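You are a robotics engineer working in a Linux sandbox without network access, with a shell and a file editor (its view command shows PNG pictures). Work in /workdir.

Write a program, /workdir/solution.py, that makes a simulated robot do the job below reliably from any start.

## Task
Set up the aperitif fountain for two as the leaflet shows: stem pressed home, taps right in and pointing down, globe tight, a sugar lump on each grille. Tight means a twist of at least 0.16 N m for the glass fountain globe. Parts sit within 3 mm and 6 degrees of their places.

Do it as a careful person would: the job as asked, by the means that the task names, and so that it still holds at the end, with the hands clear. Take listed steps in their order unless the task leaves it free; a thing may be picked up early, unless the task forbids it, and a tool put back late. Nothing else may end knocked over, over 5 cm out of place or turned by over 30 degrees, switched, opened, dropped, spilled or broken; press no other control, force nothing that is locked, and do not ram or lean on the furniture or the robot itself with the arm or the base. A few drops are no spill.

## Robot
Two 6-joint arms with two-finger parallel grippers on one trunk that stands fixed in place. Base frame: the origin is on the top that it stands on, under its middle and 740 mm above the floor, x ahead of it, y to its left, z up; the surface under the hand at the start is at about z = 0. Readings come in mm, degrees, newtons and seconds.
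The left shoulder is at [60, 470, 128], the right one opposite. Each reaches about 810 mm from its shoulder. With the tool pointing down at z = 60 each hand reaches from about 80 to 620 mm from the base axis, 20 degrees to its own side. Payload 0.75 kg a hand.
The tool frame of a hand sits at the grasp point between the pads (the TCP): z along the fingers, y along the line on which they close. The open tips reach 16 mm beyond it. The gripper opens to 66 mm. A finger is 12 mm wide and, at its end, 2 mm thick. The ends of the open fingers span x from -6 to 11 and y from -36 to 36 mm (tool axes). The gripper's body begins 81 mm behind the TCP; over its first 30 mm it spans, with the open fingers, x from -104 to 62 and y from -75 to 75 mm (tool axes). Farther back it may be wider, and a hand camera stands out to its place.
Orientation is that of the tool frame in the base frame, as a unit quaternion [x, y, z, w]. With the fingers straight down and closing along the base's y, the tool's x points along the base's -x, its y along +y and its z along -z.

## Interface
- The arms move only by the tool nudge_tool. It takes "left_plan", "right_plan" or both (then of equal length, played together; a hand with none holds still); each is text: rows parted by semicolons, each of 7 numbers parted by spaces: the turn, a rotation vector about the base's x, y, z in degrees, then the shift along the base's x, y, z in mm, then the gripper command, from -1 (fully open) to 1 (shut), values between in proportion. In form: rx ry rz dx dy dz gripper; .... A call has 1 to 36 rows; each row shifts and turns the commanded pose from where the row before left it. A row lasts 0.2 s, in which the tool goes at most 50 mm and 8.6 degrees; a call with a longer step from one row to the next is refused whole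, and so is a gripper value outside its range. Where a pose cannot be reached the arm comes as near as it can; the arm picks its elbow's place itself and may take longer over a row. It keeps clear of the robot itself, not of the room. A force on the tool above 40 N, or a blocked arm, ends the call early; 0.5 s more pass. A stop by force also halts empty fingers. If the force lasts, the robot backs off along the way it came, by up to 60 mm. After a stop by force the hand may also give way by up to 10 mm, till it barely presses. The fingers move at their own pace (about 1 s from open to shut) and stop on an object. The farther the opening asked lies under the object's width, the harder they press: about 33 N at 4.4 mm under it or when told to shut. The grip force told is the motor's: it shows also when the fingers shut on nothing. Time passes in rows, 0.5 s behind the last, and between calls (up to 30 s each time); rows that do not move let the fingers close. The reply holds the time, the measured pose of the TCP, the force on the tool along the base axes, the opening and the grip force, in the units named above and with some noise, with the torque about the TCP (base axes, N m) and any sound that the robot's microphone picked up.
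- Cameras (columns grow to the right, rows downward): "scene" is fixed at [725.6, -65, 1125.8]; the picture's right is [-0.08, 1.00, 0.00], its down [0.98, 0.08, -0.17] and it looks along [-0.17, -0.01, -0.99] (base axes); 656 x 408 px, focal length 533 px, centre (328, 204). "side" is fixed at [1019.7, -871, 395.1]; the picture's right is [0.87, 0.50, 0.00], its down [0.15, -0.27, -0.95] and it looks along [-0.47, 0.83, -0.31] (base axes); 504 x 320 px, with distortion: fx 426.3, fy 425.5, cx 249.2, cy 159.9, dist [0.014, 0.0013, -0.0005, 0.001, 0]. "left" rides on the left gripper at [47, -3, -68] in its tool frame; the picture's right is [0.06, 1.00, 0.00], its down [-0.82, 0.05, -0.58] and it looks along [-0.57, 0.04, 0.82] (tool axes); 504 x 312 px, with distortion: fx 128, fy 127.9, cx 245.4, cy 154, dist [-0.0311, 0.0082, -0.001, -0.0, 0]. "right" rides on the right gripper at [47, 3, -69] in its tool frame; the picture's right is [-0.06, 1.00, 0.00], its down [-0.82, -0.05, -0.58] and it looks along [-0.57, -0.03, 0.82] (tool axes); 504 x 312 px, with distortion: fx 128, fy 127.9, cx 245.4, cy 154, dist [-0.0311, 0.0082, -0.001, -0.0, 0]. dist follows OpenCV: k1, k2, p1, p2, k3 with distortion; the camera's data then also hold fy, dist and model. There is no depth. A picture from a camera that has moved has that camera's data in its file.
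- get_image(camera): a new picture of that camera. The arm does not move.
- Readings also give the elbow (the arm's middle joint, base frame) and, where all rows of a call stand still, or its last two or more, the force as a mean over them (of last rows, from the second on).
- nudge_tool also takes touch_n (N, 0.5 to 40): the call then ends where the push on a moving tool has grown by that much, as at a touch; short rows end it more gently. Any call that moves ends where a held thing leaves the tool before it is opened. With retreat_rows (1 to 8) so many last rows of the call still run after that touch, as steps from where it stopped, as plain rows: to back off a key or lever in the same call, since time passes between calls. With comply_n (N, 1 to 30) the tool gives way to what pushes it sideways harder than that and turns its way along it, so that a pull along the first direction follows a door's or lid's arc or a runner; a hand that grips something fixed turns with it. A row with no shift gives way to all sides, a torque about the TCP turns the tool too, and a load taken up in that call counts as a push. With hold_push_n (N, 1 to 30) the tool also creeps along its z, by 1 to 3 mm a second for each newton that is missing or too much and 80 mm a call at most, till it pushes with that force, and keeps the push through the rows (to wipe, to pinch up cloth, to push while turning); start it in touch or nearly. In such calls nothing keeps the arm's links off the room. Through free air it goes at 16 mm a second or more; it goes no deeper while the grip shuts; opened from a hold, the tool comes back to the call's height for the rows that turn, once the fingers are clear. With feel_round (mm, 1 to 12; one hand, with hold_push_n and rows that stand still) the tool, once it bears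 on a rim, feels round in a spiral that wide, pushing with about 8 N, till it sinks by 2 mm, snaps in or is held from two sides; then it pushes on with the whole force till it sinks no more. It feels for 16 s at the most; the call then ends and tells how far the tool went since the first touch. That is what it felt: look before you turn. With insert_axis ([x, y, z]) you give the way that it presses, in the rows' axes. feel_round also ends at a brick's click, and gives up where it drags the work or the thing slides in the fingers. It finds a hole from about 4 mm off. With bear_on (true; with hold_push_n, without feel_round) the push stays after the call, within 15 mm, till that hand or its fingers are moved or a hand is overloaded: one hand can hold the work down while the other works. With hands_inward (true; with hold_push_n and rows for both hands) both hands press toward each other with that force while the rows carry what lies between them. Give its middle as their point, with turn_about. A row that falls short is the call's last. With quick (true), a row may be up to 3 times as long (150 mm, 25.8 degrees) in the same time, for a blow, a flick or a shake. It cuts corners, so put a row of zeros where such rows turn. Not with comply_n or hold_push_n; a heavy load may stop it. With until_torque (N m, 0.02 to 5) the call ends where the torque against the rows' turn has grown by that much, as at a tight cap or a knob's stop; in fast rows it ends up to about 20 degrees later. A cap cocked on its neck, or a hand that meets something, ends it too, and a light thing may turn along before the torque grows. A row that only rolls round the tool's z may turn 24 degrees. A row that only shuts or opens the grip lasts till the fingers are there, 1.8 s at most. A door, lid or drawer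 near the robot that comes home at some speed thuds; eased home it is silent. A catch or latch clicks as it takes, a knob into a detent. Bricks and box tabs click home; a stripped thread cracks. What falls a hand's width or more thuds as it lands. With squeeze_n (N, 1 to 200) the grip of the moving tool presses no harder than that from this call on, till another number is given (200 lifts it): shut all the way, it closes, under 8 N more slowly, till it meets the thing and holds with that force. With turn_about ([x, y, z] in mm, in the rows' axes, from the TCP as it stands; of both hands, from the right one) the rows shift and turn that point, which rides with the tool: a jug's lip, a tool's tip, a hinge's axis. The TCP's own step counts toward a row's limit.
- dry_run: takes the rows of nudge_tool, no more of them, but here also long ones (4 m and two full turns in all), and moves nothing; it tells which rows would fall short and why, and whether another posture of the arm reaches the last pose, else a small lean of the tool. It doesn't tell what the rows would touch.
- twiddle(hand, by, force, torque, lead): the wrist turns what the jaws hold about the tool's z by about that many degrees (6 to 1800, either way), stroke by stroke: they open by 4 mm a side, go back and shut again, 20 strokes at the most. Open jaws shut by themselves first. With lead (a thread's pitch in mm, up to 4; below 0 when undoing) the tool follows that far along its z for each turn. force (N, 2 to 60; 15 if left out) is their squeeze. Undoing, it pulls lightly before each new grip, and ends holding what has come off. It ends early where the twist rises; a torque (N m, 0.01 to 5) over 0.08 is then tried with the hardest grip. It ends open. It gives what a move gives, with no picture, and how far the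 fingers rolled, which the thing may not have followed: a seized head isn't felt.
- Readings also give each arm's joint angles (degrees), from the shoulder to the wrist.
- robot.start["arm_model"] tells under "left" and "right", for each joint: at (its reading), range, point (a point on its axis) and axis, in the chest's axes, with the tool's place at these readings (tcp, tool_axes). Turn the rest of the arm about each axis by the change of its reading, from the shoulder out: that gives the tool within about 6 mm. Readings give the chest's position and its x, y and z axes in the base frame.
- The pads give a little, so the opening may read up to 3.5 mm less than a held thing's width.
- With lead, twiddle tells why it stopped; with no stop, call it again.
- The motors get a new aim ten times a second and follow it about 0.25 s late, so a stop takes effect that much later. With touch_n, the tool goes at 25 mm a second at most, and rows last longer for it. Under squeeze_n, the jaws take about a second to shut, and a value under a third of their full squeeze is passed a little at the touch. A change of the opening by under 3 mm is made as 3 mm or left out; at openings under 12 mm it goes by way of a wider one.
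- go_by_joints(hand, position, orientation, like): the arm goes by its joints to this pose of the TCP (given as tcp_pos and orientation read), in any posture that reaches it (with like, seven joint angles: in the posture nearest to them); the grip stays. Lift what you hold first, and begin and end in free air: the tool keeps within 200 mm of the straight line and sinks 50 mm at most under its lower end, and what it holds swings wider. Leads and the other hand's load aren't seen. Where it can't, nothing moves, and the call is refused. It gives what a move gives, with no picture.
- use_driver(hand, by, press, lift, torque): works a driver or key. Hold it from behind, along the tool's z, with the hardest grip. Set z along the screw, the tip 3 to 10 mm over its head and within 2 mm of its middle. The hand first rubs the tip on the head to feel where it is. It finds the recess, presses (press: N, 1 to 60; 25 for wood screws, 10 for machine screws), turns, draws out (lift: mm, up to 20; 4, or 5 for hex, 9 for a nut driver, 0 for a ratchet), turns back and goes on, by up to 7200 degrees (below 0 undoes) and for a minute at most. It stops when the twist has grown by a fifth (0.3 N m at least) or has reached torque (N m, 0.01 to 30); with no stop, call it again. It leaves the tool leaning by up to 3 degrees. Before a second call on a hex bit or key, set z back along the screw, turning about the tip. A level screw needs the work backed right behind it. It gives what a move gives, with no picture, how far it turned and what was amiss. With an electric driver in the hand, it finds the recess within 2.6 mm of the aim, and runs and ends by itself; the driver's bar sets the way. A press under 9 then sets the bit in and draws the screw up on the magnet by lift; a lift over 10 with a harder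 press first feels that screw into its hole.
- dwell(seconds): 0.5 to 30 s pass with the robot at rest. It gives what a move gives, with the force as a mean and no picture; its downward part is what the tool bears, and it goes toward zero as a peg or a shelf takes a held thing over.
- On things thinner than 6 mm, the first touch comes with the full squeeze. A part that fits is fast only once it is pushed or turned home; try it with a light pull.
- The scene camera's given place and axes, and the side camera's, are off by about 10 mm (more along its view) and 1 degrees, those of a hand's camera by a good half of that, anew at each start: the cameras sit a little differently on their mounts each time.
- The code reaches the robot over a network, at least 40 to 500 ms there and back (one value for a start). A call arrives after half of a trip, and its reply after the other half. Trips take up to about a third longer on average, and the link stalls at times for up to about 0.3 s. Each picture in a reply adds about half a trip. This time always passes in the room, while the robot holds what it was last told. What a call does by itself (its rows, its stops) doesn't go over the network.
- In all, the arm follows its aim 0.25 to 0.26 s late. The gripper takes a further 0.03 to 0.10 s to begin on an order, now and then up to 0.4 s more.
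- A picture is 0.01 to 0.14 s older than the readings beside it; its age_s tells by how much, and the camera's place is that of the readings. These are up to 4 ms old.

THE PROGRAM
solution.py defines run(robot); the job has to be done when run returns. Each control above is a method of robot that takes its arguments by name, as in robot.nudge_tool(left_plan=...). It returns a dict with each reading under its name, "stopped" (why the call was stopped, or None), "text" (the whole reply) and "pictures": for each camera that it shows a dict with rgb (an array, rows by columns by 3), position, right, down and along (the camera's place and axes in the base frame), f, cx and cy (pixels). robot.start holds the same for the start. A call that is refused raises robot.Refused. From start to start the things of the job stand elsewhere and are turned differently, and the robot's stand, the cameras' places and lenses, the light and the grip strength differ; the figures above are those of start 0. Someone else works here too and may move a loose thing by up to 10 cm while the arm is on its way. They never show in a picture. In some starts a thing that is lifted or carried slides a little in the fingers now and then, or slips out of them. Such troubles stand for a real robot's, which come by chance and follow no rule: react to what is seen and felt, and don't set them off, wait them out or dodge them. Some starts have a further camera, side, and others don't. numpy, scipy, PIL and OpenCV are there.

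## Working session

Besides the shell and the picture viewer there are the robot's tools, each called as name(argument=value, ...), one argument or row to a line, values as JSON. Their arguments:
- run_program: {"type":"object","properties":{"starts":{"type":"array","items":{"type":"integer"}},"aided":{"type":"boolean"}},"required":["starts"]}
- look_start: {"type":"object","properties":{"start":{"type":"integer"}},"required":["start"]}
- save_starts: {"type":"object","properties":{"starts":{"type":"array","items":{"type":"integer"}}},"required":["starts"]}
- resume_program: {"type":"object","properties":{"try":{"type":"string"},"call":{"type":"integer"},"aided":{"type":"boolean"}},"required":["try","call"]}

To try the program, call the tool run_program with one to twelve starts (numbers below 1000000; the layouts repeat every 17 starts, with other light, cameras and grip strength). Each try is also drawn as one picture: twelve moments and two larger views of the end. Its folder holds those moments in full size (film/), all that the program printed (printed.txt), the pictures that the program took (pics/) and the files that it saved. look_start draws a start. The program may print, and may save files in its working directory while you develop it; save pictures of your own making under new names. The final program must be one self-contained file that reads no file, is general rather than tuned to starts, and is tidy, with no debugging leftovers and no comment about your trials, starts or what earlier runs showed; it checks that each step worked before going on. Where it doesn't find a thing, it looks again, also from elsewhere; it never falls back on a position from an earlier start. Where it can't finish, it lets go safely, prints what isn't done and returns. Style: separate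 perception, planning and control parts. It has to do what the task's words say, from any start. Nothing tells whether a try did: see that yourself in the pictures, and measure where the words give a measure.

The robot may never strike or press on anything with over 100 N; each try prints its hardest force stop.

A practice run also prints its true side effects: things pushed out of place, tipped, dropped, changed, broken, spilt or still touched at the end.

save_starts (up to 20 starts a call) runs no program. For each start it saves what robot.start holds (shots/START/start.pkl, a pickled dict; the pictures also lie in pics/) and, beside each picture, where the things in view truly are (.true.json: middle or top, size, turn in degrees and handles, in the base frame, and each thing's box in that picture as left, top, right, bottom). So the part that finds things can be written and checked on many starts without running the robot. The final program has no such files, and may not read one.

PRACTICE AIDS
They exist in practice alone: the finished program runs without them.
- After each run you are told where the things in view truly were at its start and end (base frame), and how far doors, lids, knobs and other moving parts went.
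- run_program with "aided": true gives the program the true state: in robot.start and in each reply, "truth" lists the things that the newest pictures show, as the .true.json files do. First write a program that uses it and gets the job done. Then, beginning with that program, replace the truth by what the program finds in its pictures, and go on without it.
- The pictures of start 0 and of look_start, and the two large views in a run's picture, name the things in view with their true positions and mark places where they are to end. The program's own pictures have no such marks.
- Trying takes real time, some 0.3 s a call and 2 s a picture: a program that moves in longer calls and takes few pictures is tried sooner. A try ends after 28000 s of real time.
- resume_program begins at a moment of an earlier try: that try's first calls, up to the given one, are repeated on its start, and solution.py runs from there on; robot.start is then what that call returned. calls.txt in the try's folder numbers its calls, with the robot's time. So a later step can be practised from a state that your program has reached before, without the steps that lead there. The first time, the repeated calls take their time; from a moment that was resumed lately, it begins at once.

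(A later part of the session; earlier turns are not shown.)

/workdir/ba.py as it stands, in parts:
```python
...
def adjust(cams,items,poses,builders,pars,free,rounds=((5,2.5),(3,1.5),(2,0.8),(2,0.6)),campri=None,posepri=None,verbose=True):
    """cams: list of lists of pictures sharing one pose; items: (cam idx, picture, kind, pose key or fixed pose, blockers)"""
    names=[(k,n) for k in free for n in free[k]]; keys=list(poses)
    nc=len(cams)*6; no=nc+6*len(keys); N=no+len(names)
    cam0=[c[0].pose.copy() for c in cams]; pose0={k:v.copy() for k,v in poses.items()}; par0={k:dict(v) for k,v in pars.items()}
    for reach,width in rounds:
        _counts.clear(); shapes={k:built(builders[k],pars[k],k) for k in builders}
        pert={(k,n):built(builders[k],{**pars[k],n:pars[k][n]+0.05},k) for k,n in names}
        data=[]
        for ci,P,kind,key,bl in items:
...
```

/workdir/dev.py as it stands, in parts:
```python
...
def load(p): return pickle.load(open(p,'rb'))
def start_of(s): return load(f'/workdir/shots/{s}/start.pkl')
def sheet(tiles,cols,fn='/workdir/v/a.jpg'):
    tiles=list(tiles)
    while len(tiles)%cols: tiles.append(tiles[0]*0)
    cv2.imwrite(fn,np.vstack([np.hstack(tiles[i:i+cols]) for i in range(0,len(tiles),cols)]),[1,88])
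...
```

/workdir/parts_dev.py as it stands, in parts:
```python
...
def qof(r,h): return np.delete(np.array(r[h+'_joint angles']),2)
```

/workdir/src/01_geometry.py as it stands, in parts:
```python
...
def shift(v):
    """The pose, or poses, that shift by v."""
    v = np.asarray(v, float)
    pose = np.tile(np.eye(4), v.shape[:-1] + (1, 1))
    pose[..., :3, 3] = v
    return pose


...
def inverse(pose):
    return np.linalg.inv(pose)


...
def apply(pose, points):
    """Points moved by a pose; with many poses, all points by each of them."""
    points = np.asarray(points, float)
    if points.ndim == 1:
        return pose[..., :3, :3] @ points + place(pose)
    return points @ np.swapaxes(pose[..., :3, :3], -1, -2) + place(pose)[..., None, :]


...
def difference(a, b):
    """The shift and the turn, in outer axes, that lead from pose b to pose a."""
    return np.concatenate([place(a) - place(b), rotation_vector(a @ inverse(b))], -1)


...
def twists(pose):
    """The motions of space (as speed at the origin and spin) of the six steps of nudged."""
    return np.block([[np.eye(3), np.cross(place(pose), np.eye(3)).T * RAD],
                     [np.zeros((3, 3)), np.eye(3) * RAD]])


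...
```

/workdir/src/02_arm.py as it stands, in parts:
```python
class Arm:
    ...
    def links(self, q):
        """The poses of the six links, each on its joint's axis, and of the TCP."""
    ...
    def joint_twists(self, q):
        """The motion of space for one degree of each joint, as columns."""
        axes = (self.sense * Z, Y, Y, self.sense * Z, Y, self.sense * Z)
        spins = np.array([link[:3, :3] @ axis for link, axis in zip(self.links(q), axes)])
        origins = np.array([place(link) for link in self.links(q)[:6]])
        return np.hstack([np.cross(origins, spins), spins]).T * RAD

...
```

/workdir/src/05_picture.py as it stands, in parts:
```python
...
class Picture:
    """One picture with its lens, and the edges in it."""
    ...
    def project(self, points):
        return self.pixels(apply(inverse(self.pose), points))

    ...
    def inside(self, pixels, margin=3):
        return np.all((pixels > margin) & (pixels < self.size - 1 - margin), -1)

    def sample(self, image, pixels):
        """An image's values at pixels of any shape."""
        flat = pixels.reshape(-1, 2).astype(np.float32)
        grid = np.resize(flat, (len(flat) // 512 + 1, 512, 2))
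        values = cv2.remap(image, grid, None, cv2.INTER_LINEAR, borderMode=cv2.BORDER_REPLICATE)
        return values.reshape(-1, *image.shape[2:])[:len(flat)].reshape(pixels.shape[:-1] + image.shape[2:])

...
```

View /workdir/v/a.jpg

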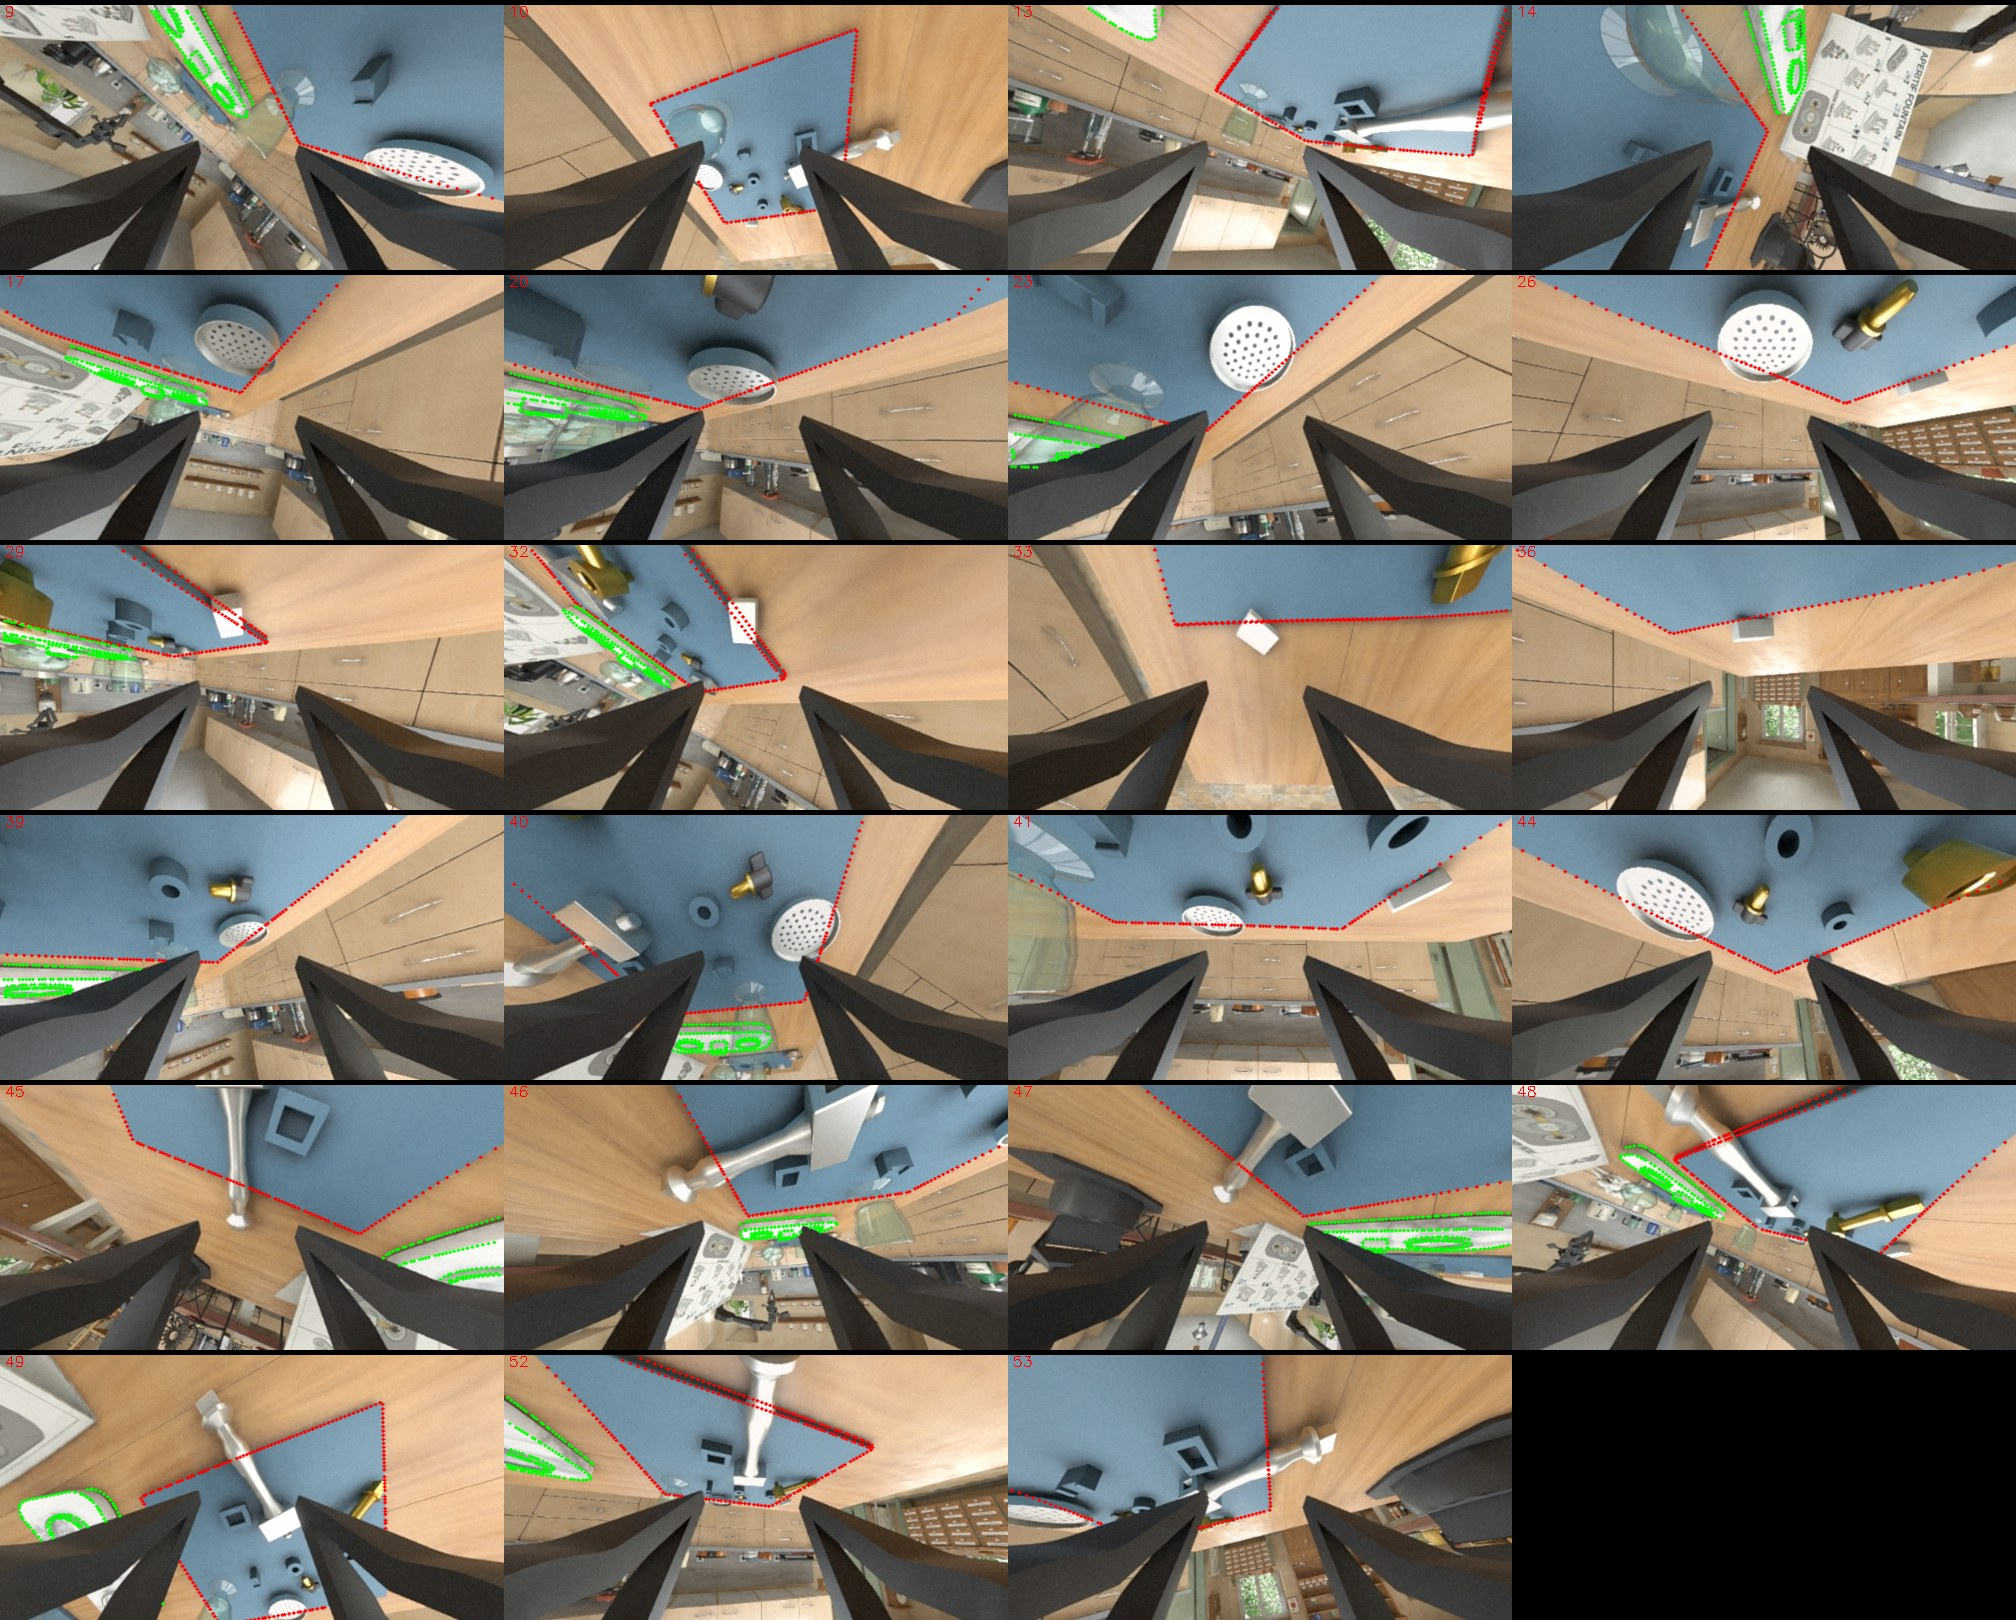

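```bash
cd /workdir; cat > t1.py <<'E'
exec(open('/workdir/parts_dev.py').read())
L=load('/workdir/runs/004_start3/log.pkl'); M,C,poses=load('/workdir/v/fit3.pkl'); arm=Arm(start_of(3),'left')
good=[3,4,5,6,7,8,9,10,13,14,17,23,32,41,45,46,47,48,49,52]
def torque(q):
    ls=arm.links(q); W=arm.joint_twists(q)/RAD
    ms=[(1,apply(ls[1],[0,0,200]),0.79),(2,apply(ls[2],[0,0,110]),0.32),(3,apply(ls[3],[0,0,-55]),0.41),(4,apply(ls[4],[0,0,45]),0.12),(5,apply(ls[5],[-15,0,85]),0.6)]
    return np.array([sum(-m*9.81*(W[:3,j]+np.cross(W[3:,j],p))[2]/1000 for k,p,m in ms if k>=j) for j in range(6)])
def cols(i,what):
    q=qof(L[i]['r'],'left'); T=arm.tcp(q); Wi=np.linalg.inv(twists(T)); J=Wi@arm.joint_twists(q); ls=arm.links(q); out=[]
    if 'o' in what: out.append(J)
    if 's' in what: out.append((J*torque(q))[:,[1,2,3,4]])
    if 'b' in what: out.append(np.eye(6)[:,:3])
    if 'r' in what: out.append((Wi@twists(shift(arm.shoulder)))[:,3:5])
    if 'l' in what: out.append(np.stack([np.r_[ls[k][:3,2],0,0,0] for k in(1,2)],1))
    if 't' in what: out.append(np.vstack([T[:3,:3],np.zeros((3,3))]))
    if 'T' in what: out.append(np.vstack([np.zeros((3,2)),T[:3,:2]]))
    if 'g' in what: out.append((J*np.tanh(torque(q)/0.05))[:,[3]])
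    if 'd' in what: out.append(J*np.sign(L[i]['qcmd']-q))
    return np.hstack(out)
y=np.array([difference(C[i]@inverse(M),arm.tcp(qof(L[i]['r'],'left'))) for i in good]); w=np.array([1,1,1,3,3,3.])
for what in 'o os ob ol ot oT or osb osl ost osT osbt osbtT osbrtT osbrtTl osbrtTlg osbrtTld'.split():
    A=np.array([cols(i,what) for i in good]); x=np.linalg.lstsq((A*w[:,None]).reshape(-1,A.shape[2]),(y*w).ravel(),rcond=None)[0]; r=y-A@x
    print(what,np.sqrt((r**2).mean(0)),x)
    if what=='osbrtTl':
        for i,a in zip(good,r): print('   ',i,a,torque(qof(L[i]['r'],'left')))
E
python3 t1.py
```

```text
o [4.12 3.5  3.37 0.39 0.64 0.31] [-0.11 -1.49  2.46  1.71 -3.73 -3.05]
os [3.26 2.85 2.38 0.59 0.72 0.38] [-0.12 -2.67  0.57  1.88 -3.84 -3.1   0.13  0.64  2.54 -0.19]
ob [1.39 1.21 2.35 0.24 0.29 0.23] [ -0.56   0.19   0.09   1.75  -3.59  -3.32 -11.95   1.79   2.04]
ol [2.57 3.58 2.6  0.25 0.33 0.29] [-0.13 -0.59  1.07  1.77 -3.91 -3.02 -2.37 -6.67]
ot [3.87 2.66 3.17 0.45 0.74 0.31] [-0.11 -1.17  2.15  1.77 -3.57 -3.06  1.65 -0.56 -2.44]
oT [4.06 3.53 3.37 0.45 0.58 0.27] [-0.09 -1.48  2.46  1.68 -3.71 -3.02 -0.22 -0.16]
or [4.02 3.4  3.39 0.43 0.65 0.3 ] [-0.11 -2.14  2.41  1.77 -3.65 -3.05  0.44  0.55]
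osb [1.3  1.19 2.15 0.25 0.31 0.26] [ -0.57   0.13  -0.3    1.79  -3.55  -3.34  -0.01   0.15   0.88  -0.04 -11.39   1.36   1.91]
osl [1.83 2.81 1.96 0.57 0.47 0.36] [-0.13 -0.11  0.75  1.91 -3.7  -3.05 -0.04 -0.    2.45  0.6  -1.66 -7.59]
ost [3.33 2.57 2.39 0.46 0.71 0.36] [-0.14 -2.53  0.7   1.91 -3.78 -3.12  0.14  0.54  1.93 -0.73  1.5  -0.59 -1.15]
osT [3.05 2.71 2.31 0.59 0.66 0.42] [-0.09 -2.57  0.42  1.85 -3.75 -3.06  0.11  0.67  3.24  0.46 -0.09 -0.65]
osbt [1.15 1.22 2.07 0.24 0.29 0.26] [ -0.53   0.02  -0.09   1.82  -3.49  -3.31   0.01   0.07   0.59  -0.29 -10.97   1.72   1.77   1.14  -0.18  -0.07]
osbtT [1.15 1.22 2.07 0.24 0.29 0.27] [ -0.52   0.03  -0.09   1.81  -3.49  -3.3    0.01   0.07   0.61  -0.28 -10.93   1.77   1.83   1.14  -0.18  -0.05  -0.02  -0.01]
osbrtT [1.17 1.22 2.   0.25 0.28 0.28] [ -0.51   0.49  -0.12   1.85  -3.54  -3.28  -0.     0.08   1.01  -0.12 -10.92   1.91   2.25  -0.14  -0.38   1.05  -0.24   0.23  -0.01  -0.03]
osbrtTl [0.94 1.08 1.88 0.24 0.26 0.27] [-0.5   0.89  0.44  1.86 -3.54 -3.28 -0.03 -0.21  0.91 -0.14 -8.    0.13  2.44 -0.05 -0.26 -2.07 -3.49  1.22 -0.07 -1.64  0.   -0.03]
    3 [-1.44 -0.29  3.11 -0.39 -0.53  0.21] [ 0.    8.87  3.41  0.01 -0.02  0.  ]
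    4 [-0.69 -0.17  0.59 -0.14  0.1   0.3 ] [ 0.    7.71  3.51 -0.29  0.15 -0.01]
    5 [-0.77 -0.7  -0.   -0.    0.09  0.04] [0.   6.21 3.37 0.   0.44 0.01]
    6 [ 1.5  -0.43  0.11 -0.12  0.33  0.04] [0.   7.99 3.54 0.11 0.14 0.  ]
    7 [-0.54 -0.27 -6.02  0.65  0.05 -0.08] [ 0.    8.55  3.29  0.47 -0.13  0.02]
    8 [-0.68 -0.18  1.59 -0.19 -0.12  0.  ] [ 0.    8.53  3.41  0.19 -0.04  0.02]
    9 [-0.15 -0.79  0.06 -0.04  0.03  0.11] [ 0.    6.97  3.13 -0.43 -0.17  0.06]
    10 [ 0.79  1.79 -0.47 -0.12  0.19  0.22] [ 0.    7.44  3.43  0.06 -0.01 -0.  ]
    13 [ 0.91  0.09  1.17 -0.17 -0.3  -0.36] [ 0.    5.79  2.87  0.41 -0.27  0.03]
    14 [-0.36  0.75 -0.27 -0.18 -0.17  0.04] [ 0.    8.59  3.1  -0.31 -0.25 -0.07]
    17 [ 0.29 -1.59 -0.72 -0.06  0.24  0.11] [ 0.    8.93  3.43 -0.48 -0.05  0.02]
    23 [-1.59  2.83  2.57  0.52 -0.34  0.44] [ 0.    8.15  3.63 -0.09  0.26 -0.01]
    32 [ 0.06  0.22 -0.48 -0.13 -0.03  0.24] [ 0.    8.82  3.4  -0.39 -0.05  0.04]
    41 [ 0.41  1.24 -1.55 -0.11 -0.06 -0.48] [ 0.    6.38  3.29  0.14  0.22 -0.  ]
    45 [ 0.91 -0.33 -0.24  0.07  0.61 -0.39] [ 0.    6.64  2.99 -0.   -0.3   0.03]
    46 [-0.69 -1.65 -1.56 -0.01 -0.1   0.02] [ 0.    5.33  2.77 -0.36 -0.24 -0.  ]
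    47 [ 2.38  0.42  1.93  0.13  0.04 -0.45] [ 0.    7.37  2.94 -0.26 -0.36  0.02]
    48 [-0.18 -1.58  1.71  0.36  0.26  0.36] [ 0.    3.78  2.68 -0.3  -0.2   0.04]
    49 [-0.42  0.22 -1.21  0.06  0.01 -0.09] [ 0.    6.64  3.17 -0.02 -0.11  0.  ]
    52 [ 0.27  0.4  -0.33  0.05 -0.39 -0.4 ] [ 0.    3.7   3.02  0.31 -0.05 -0.  ]
osbrtTlg [0.94 1.08 1.88 0.25 0.26 0.27] [-0.5   0.89  0.44  1.86 -3.54 -3.28 -0.03 -0.21  0.96 -0.15 -8.01  0.14  2.44 -0.05 -0.26 -2.07 -3.48  1.24 -0.07 -1.64  0.   -0.03 -0.02]
osbrtTld [0.98 1.   1.66 0.25 0.26 0.26] [-0.52  0.98  0.71  1.81 -3.57 -3.24 -0.04 -0.33  0.77 -0.05 -8.41  0.32  2.17 -0.09 -0.17 -1.32 -4.06  1.46  0.06 -1.35  0.03 -0.06  0.04  0.1  -0.03  0.07 -0.06 -0.02]
```

```bash
cd /workdir
cat > t1.py <<'E'
exec(open('/workdir/parts_dev.py').read())
g=np.stack(np.meshgrid(np.arange(-720,720,2.2),np.arange(130,780,2.2)),-1)[...,::-1]; t=[]
for s in range(17):
    P=Picture('scene',start_of(s)['pictures']['scene'])
    uv=P.project(np.concatenate([g,g[...,:1]*0+10],-1).reshape(-1,3)).reshape(g.shape)
    im=(P.sample(P.rgb,uv)*P.inside(uv,0)[...,None])[...,::-1].astype(np.uint8).copy(); cv2.putText(im,str(s),(4,16),0,0.6,(0,0,255),2); t.append(im)
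sheet(t,3)
E
python3 t1.py
```

```text
(no output)
```

View /workdir/v/a.jpg

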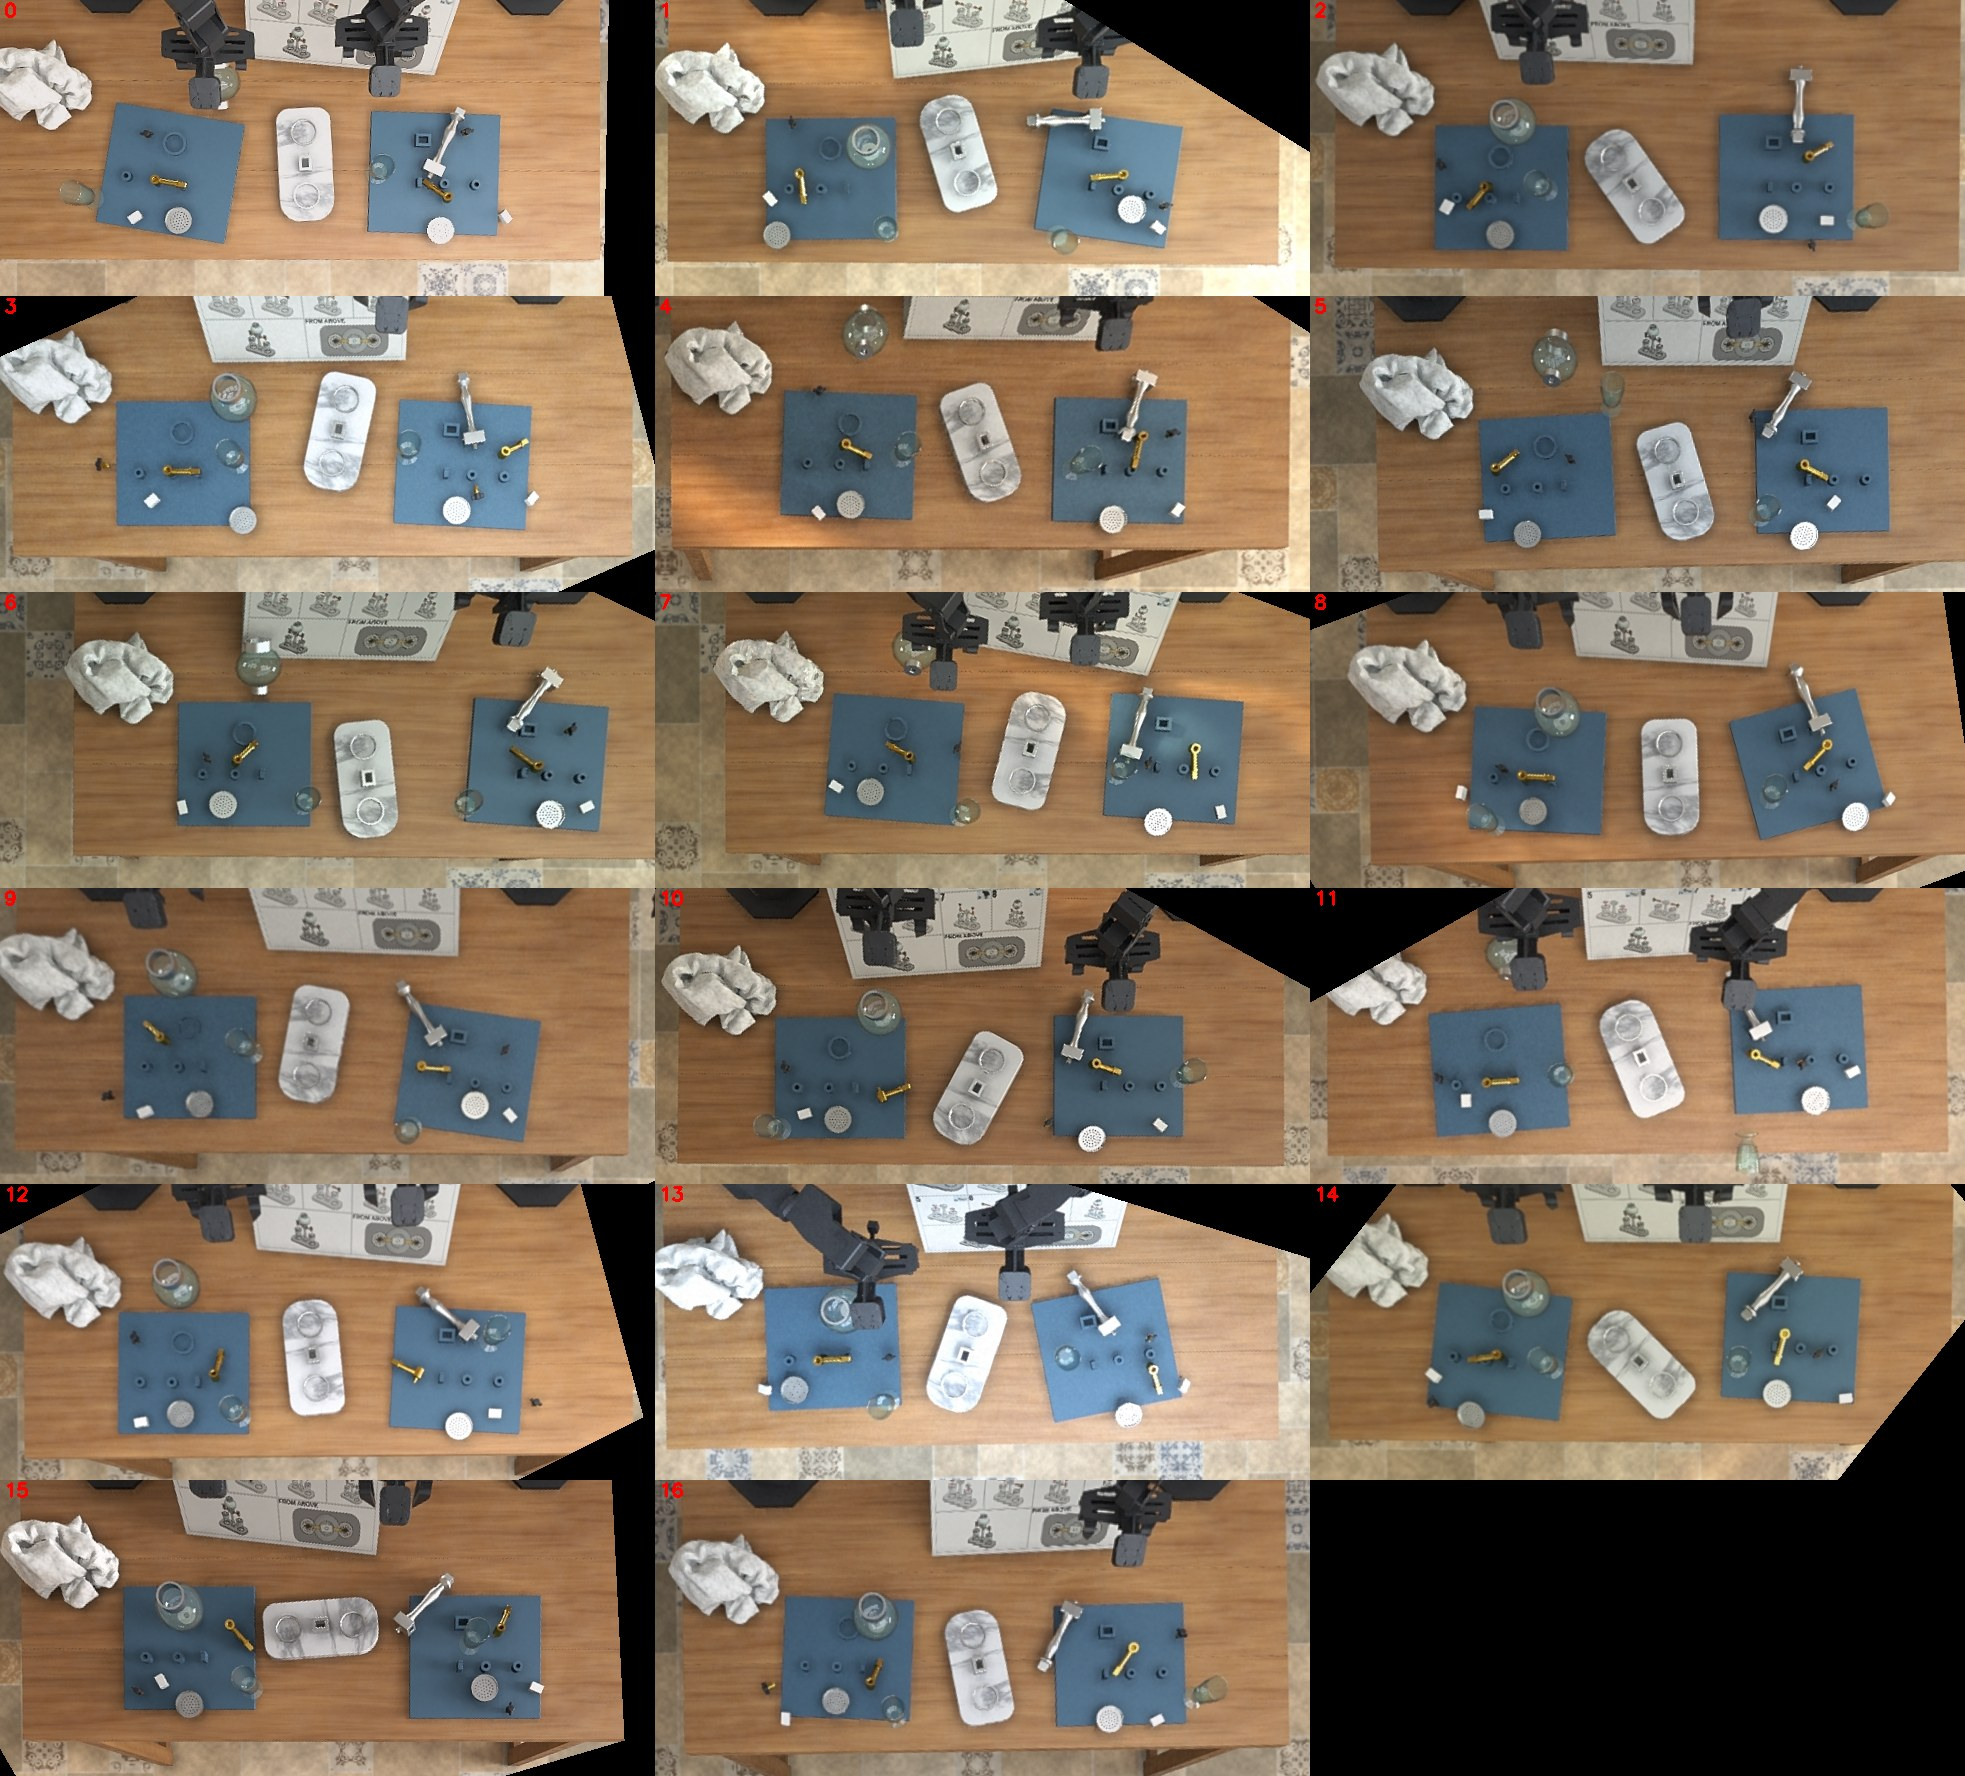

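```bash
cd /workdir; cat > t1.py <<'E'
exec(open('/workdir/parts_dev.py').read())
L=load('/workdir/runs/004_start3/log.pkl')
rows=[]
for i,e in enumerate(L[:54]):
    if e['cam']!='left' or 'qcmd' not in e: continue
    h='left'; arm=Arm(start_of(3),h); q=qof(e['r'],h); T=arm.tcp(q); J=np.linalg.inv(twists(T))@arm.joint_twists(q)
    tau=(J[:3].T@e['r'][h+'_contact_force'])/RAD/1000+J[3:].T@e['r'][h+'_ft_torque']
    print(i,e['qcmd']-q,tau,q[[1,2,4]]); rows.append(np.r_[e['qcmd']-q,tau])
rows=np.array(rows)[2:]
for j in range(6): print(j,np.polyfit(rows[:,j],rows[:,6+j],1),np.corrcoef(rows[:,j],rows[:,6+j])[0,1])
print(L[4]['r']['text'])
E
python3 t1.py
```

```text
2 [ 0.35 -4.39  8.52 -0.6  -6.3  -1.41] [0.36 0.   0.58 0.14 1.03 0.01] [ 61.9  17.9 102.5]
3 [ 0.44 -3.24  4.72 -0.93 -4.35  1.03] [-0.53  0.97  1.44 -0.05  1.32 -0.02] [56.6 27.4 98. ]
4 [ 0.38  0.18  0.48 -0.54 -1.69  0.52] [ 0.   -0.37 -0.34  0.13 -0.07  0.03] [34.1 74.  53.9]
5 [ 0.49  0.95 -0.4  -3.12 -0.22  3.42] [-0.13 -1.05 -0.56 -0.03 -0.24 -0.02] [ 17.6 104.3  15.5]
6 [ 0.13  1.44 -1.45 -0.2   0.8   0.3 ] [-0.19 -0.82 -0.83 -0.1  -0.26 -0.03] [37.7 62.1 71.7]
7 [-0.04  1.59 -0.72  0.72 -0.11  0.11] [ 0.13 -0.26 -0.15 -0.08  0.04 -0.02] [51.7 46.6 93.3]
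8 [-0.56 -0.64  0.95  1.06 -1.29 -0.17] [-0.39  0.92  1.88 -0.    1.56 -0.03] [48.9 41.8 87.6]
9 [ 0.24  0.08  0.54 -0.04 -1.   -0.43] [-0.15 -0.4  -0.21  0.1   0.03 -0.  ] [29.4 90.5 69.5]
10 [-0.18  0.92 -0.16  0.93 -0.29 -0.08] [ 0.04 -0.78 -0.7   0.   -0.14  0.01] [31.5 62.3 86.1]
13 [-0.19  0.83 -0.38  0.47 -0.35  0.02] [ 0.52 -0.88 -0.77 -0.3   0.02  0.03] [ 18.4 108.7  60.8]
14 [-0.19  0.4   0.51  0.87 -0.96 -0.48] [ 0.07 -0.18 -0.31  0.14 -0.24 -0.02] [ 57.3  37.7 115.3]
17 [ 0.18 -1.66  3.46 -0.23 -2.37 -1.39] [ 0.16 -0.07  0.08  0.05  0.22  0.02] [57.4 40.5 86.6]
20 [ 0.82 -2.54  0.92 -0.31 -2.09  0.74] [-1.19  0.04 -1.44  0.11 -1.   -0.05] [35.7 83.5 40.7]
23 [ 0.73 -0.08 -0.18 -1.66 -0.78  1.83] [-0.14  0.71  1.92 -0.09  1.24  0.01] [38.9 64.1 56.4]
26 [ 0.24  0.64 -0.3  -0.15  0.71  0.55] [-0.06 -0.74 -0.39 -0.13 -0.    0.02] [37.4 72.5 52.9]
29 [ 0.43 -0.21  1.19  0.79 -1.71 -0.69] [-0.02 -0.5  -0.4   0.2   0.03  0.04] [31.4 96.9 57.8]
32 [ 0.54 -0.76  1.77 -0.7  -1.57 -0.57] [-0.69 -0.83 -0.59  0.02 -0.14  0.02] [55.6 39.7 95.1]
33 [ 0.02  0.68 -0.06  0.49  0.11 -0.24] [-0.09 -1.09 -0.95  0.05 -0.26  0.03] [40.7 61.1 79.4]
36 [ 0.06  0.5  -0.26  0.52  0.12  0.11] [ 0.1  -0.64 -0.65 -0.34 -0.12 -0.04] [41.1 74.9 80.2]
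39 [ 0.65 -0.01  1.04 -0.09 -2.01  0.49] [-0.06 -0.35 -0.53  0.13 -0.1   0.02] [23.7 95.7 38.6]
40 [ 0.53 -0.75  1.83 -0.64 -2.56  0.37] [0.15 0.32 0.67 0.09 0.51 0.02] [41.1 57.9 81.1]
41 [ 0.51  0.74 -0.19 -1.2   0.6   1.71] [-0.35 -0.6  -0.56 -0.08 -0.01  0.02] [ 20.4 103.2  21. ]
44 [ 0.11  0.82 -1.76  0.64  1.07  0.4 ] [-0.78  0.81  1.81  0.03  1.04 -0.05] [33.7 75.  63.8]
45 [ 0.27 -0.27  1.63  0.18 -2.26  0.27] [ 0.13 -0.78 -0.75 -0.04  0.02  0.03] [26.9 80.3 99.1]
46 [ 0.38 -0.19  1.65  0.55 -2.17 -0.73] [ 0.02 -0.36 -0.09  0.07  0.24 -0.02] [ 14.5 109.2  73.8]
47 [ 0.3  -0.47  0.61 -0.26 -1.54 -0.38] [ 0.61 -0.19  1.21  0.03  0.93 -0.03] [ 37.4  69.4 111.2]
48 [ 0.46 -1.13  0.47  0.12 -1.62  0.33] [-0.23  0.57 -0.41  0.07 -0.42 -0.03] [ -0.5 134.8  49.8]
49 [ 0.5   0.65  0.02 -0.6  -0.13  0.53] [-0.28  0.12  0.22 -0.2   0.18 -0.01] [24.8 83.3 92. ]
52 [ 0.25 -0.37  0.08 -0.26 -0.24  0.96] [ 0.39  0.25 -0.92 -0.13 -0.53  0.01] [ -4.6 130.2  45.8]
53 [-0.55  0.39 -0.56  0.94 -0.14  0.56] [-0.31  0.17  1.37  0.15  0.8  -0.01] [27.5 84.2 94.6]
0 [-0.25 -0.04] -0.23197948152166928
1 [-0.24 -0.24] -0.39016138343393864
2 [-0.08 -0.06] -0.0901738989818451
3 [ 0.02 -0.  ] 0.13856648017258028
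4 [0.01 0.13] 0.024733821010718887
5 [-0. -0.] -0.07040677605159072
t: 25.7
left_tcp_pos: [444.2, 37.8, 83.7]
left_orientation: [0.718, 0.634, -0.194, 0.213]
left_contact_force: [0.4, -0.4, 0.7]
left_ft_torque: [-0.01, 0.08, -0.02]
left_finger_gap: 66.0
left_gripper_force: 0.1
left_joint angles: [39.9, 34.1, 0.0, 74.0, 32.0, 53.9, -72.3]
left_elbow: [227.0, 330.9, 343.0]
right_tcp_pos: [344.8, -469.4, 285.6]
right_orientation: [0.0, 0.997, -0.005, 0.083]
right_contact_force: [1.5, 0.6, 0.1]
right_ft_torque: [0.01, -0.06, 0.0]
right_finger_gap: 66.0
right_gripper_force: 0.0
right_joint angles: [0.6, -19.4, 0.0, 99.5, -0.7, 90.5, 0.4]
right_elbow: [16.1, -470.2, 431.3]
left joints allow a turn about the tool's z of: [100.0, -240.0]
chest position: [-0.0, -0.0, 128.0]
chest axes: [[1.0, 0.0, 0.0], [0.0, 1.0, 0.0], [0.0, 0.0, 1.0]]
```

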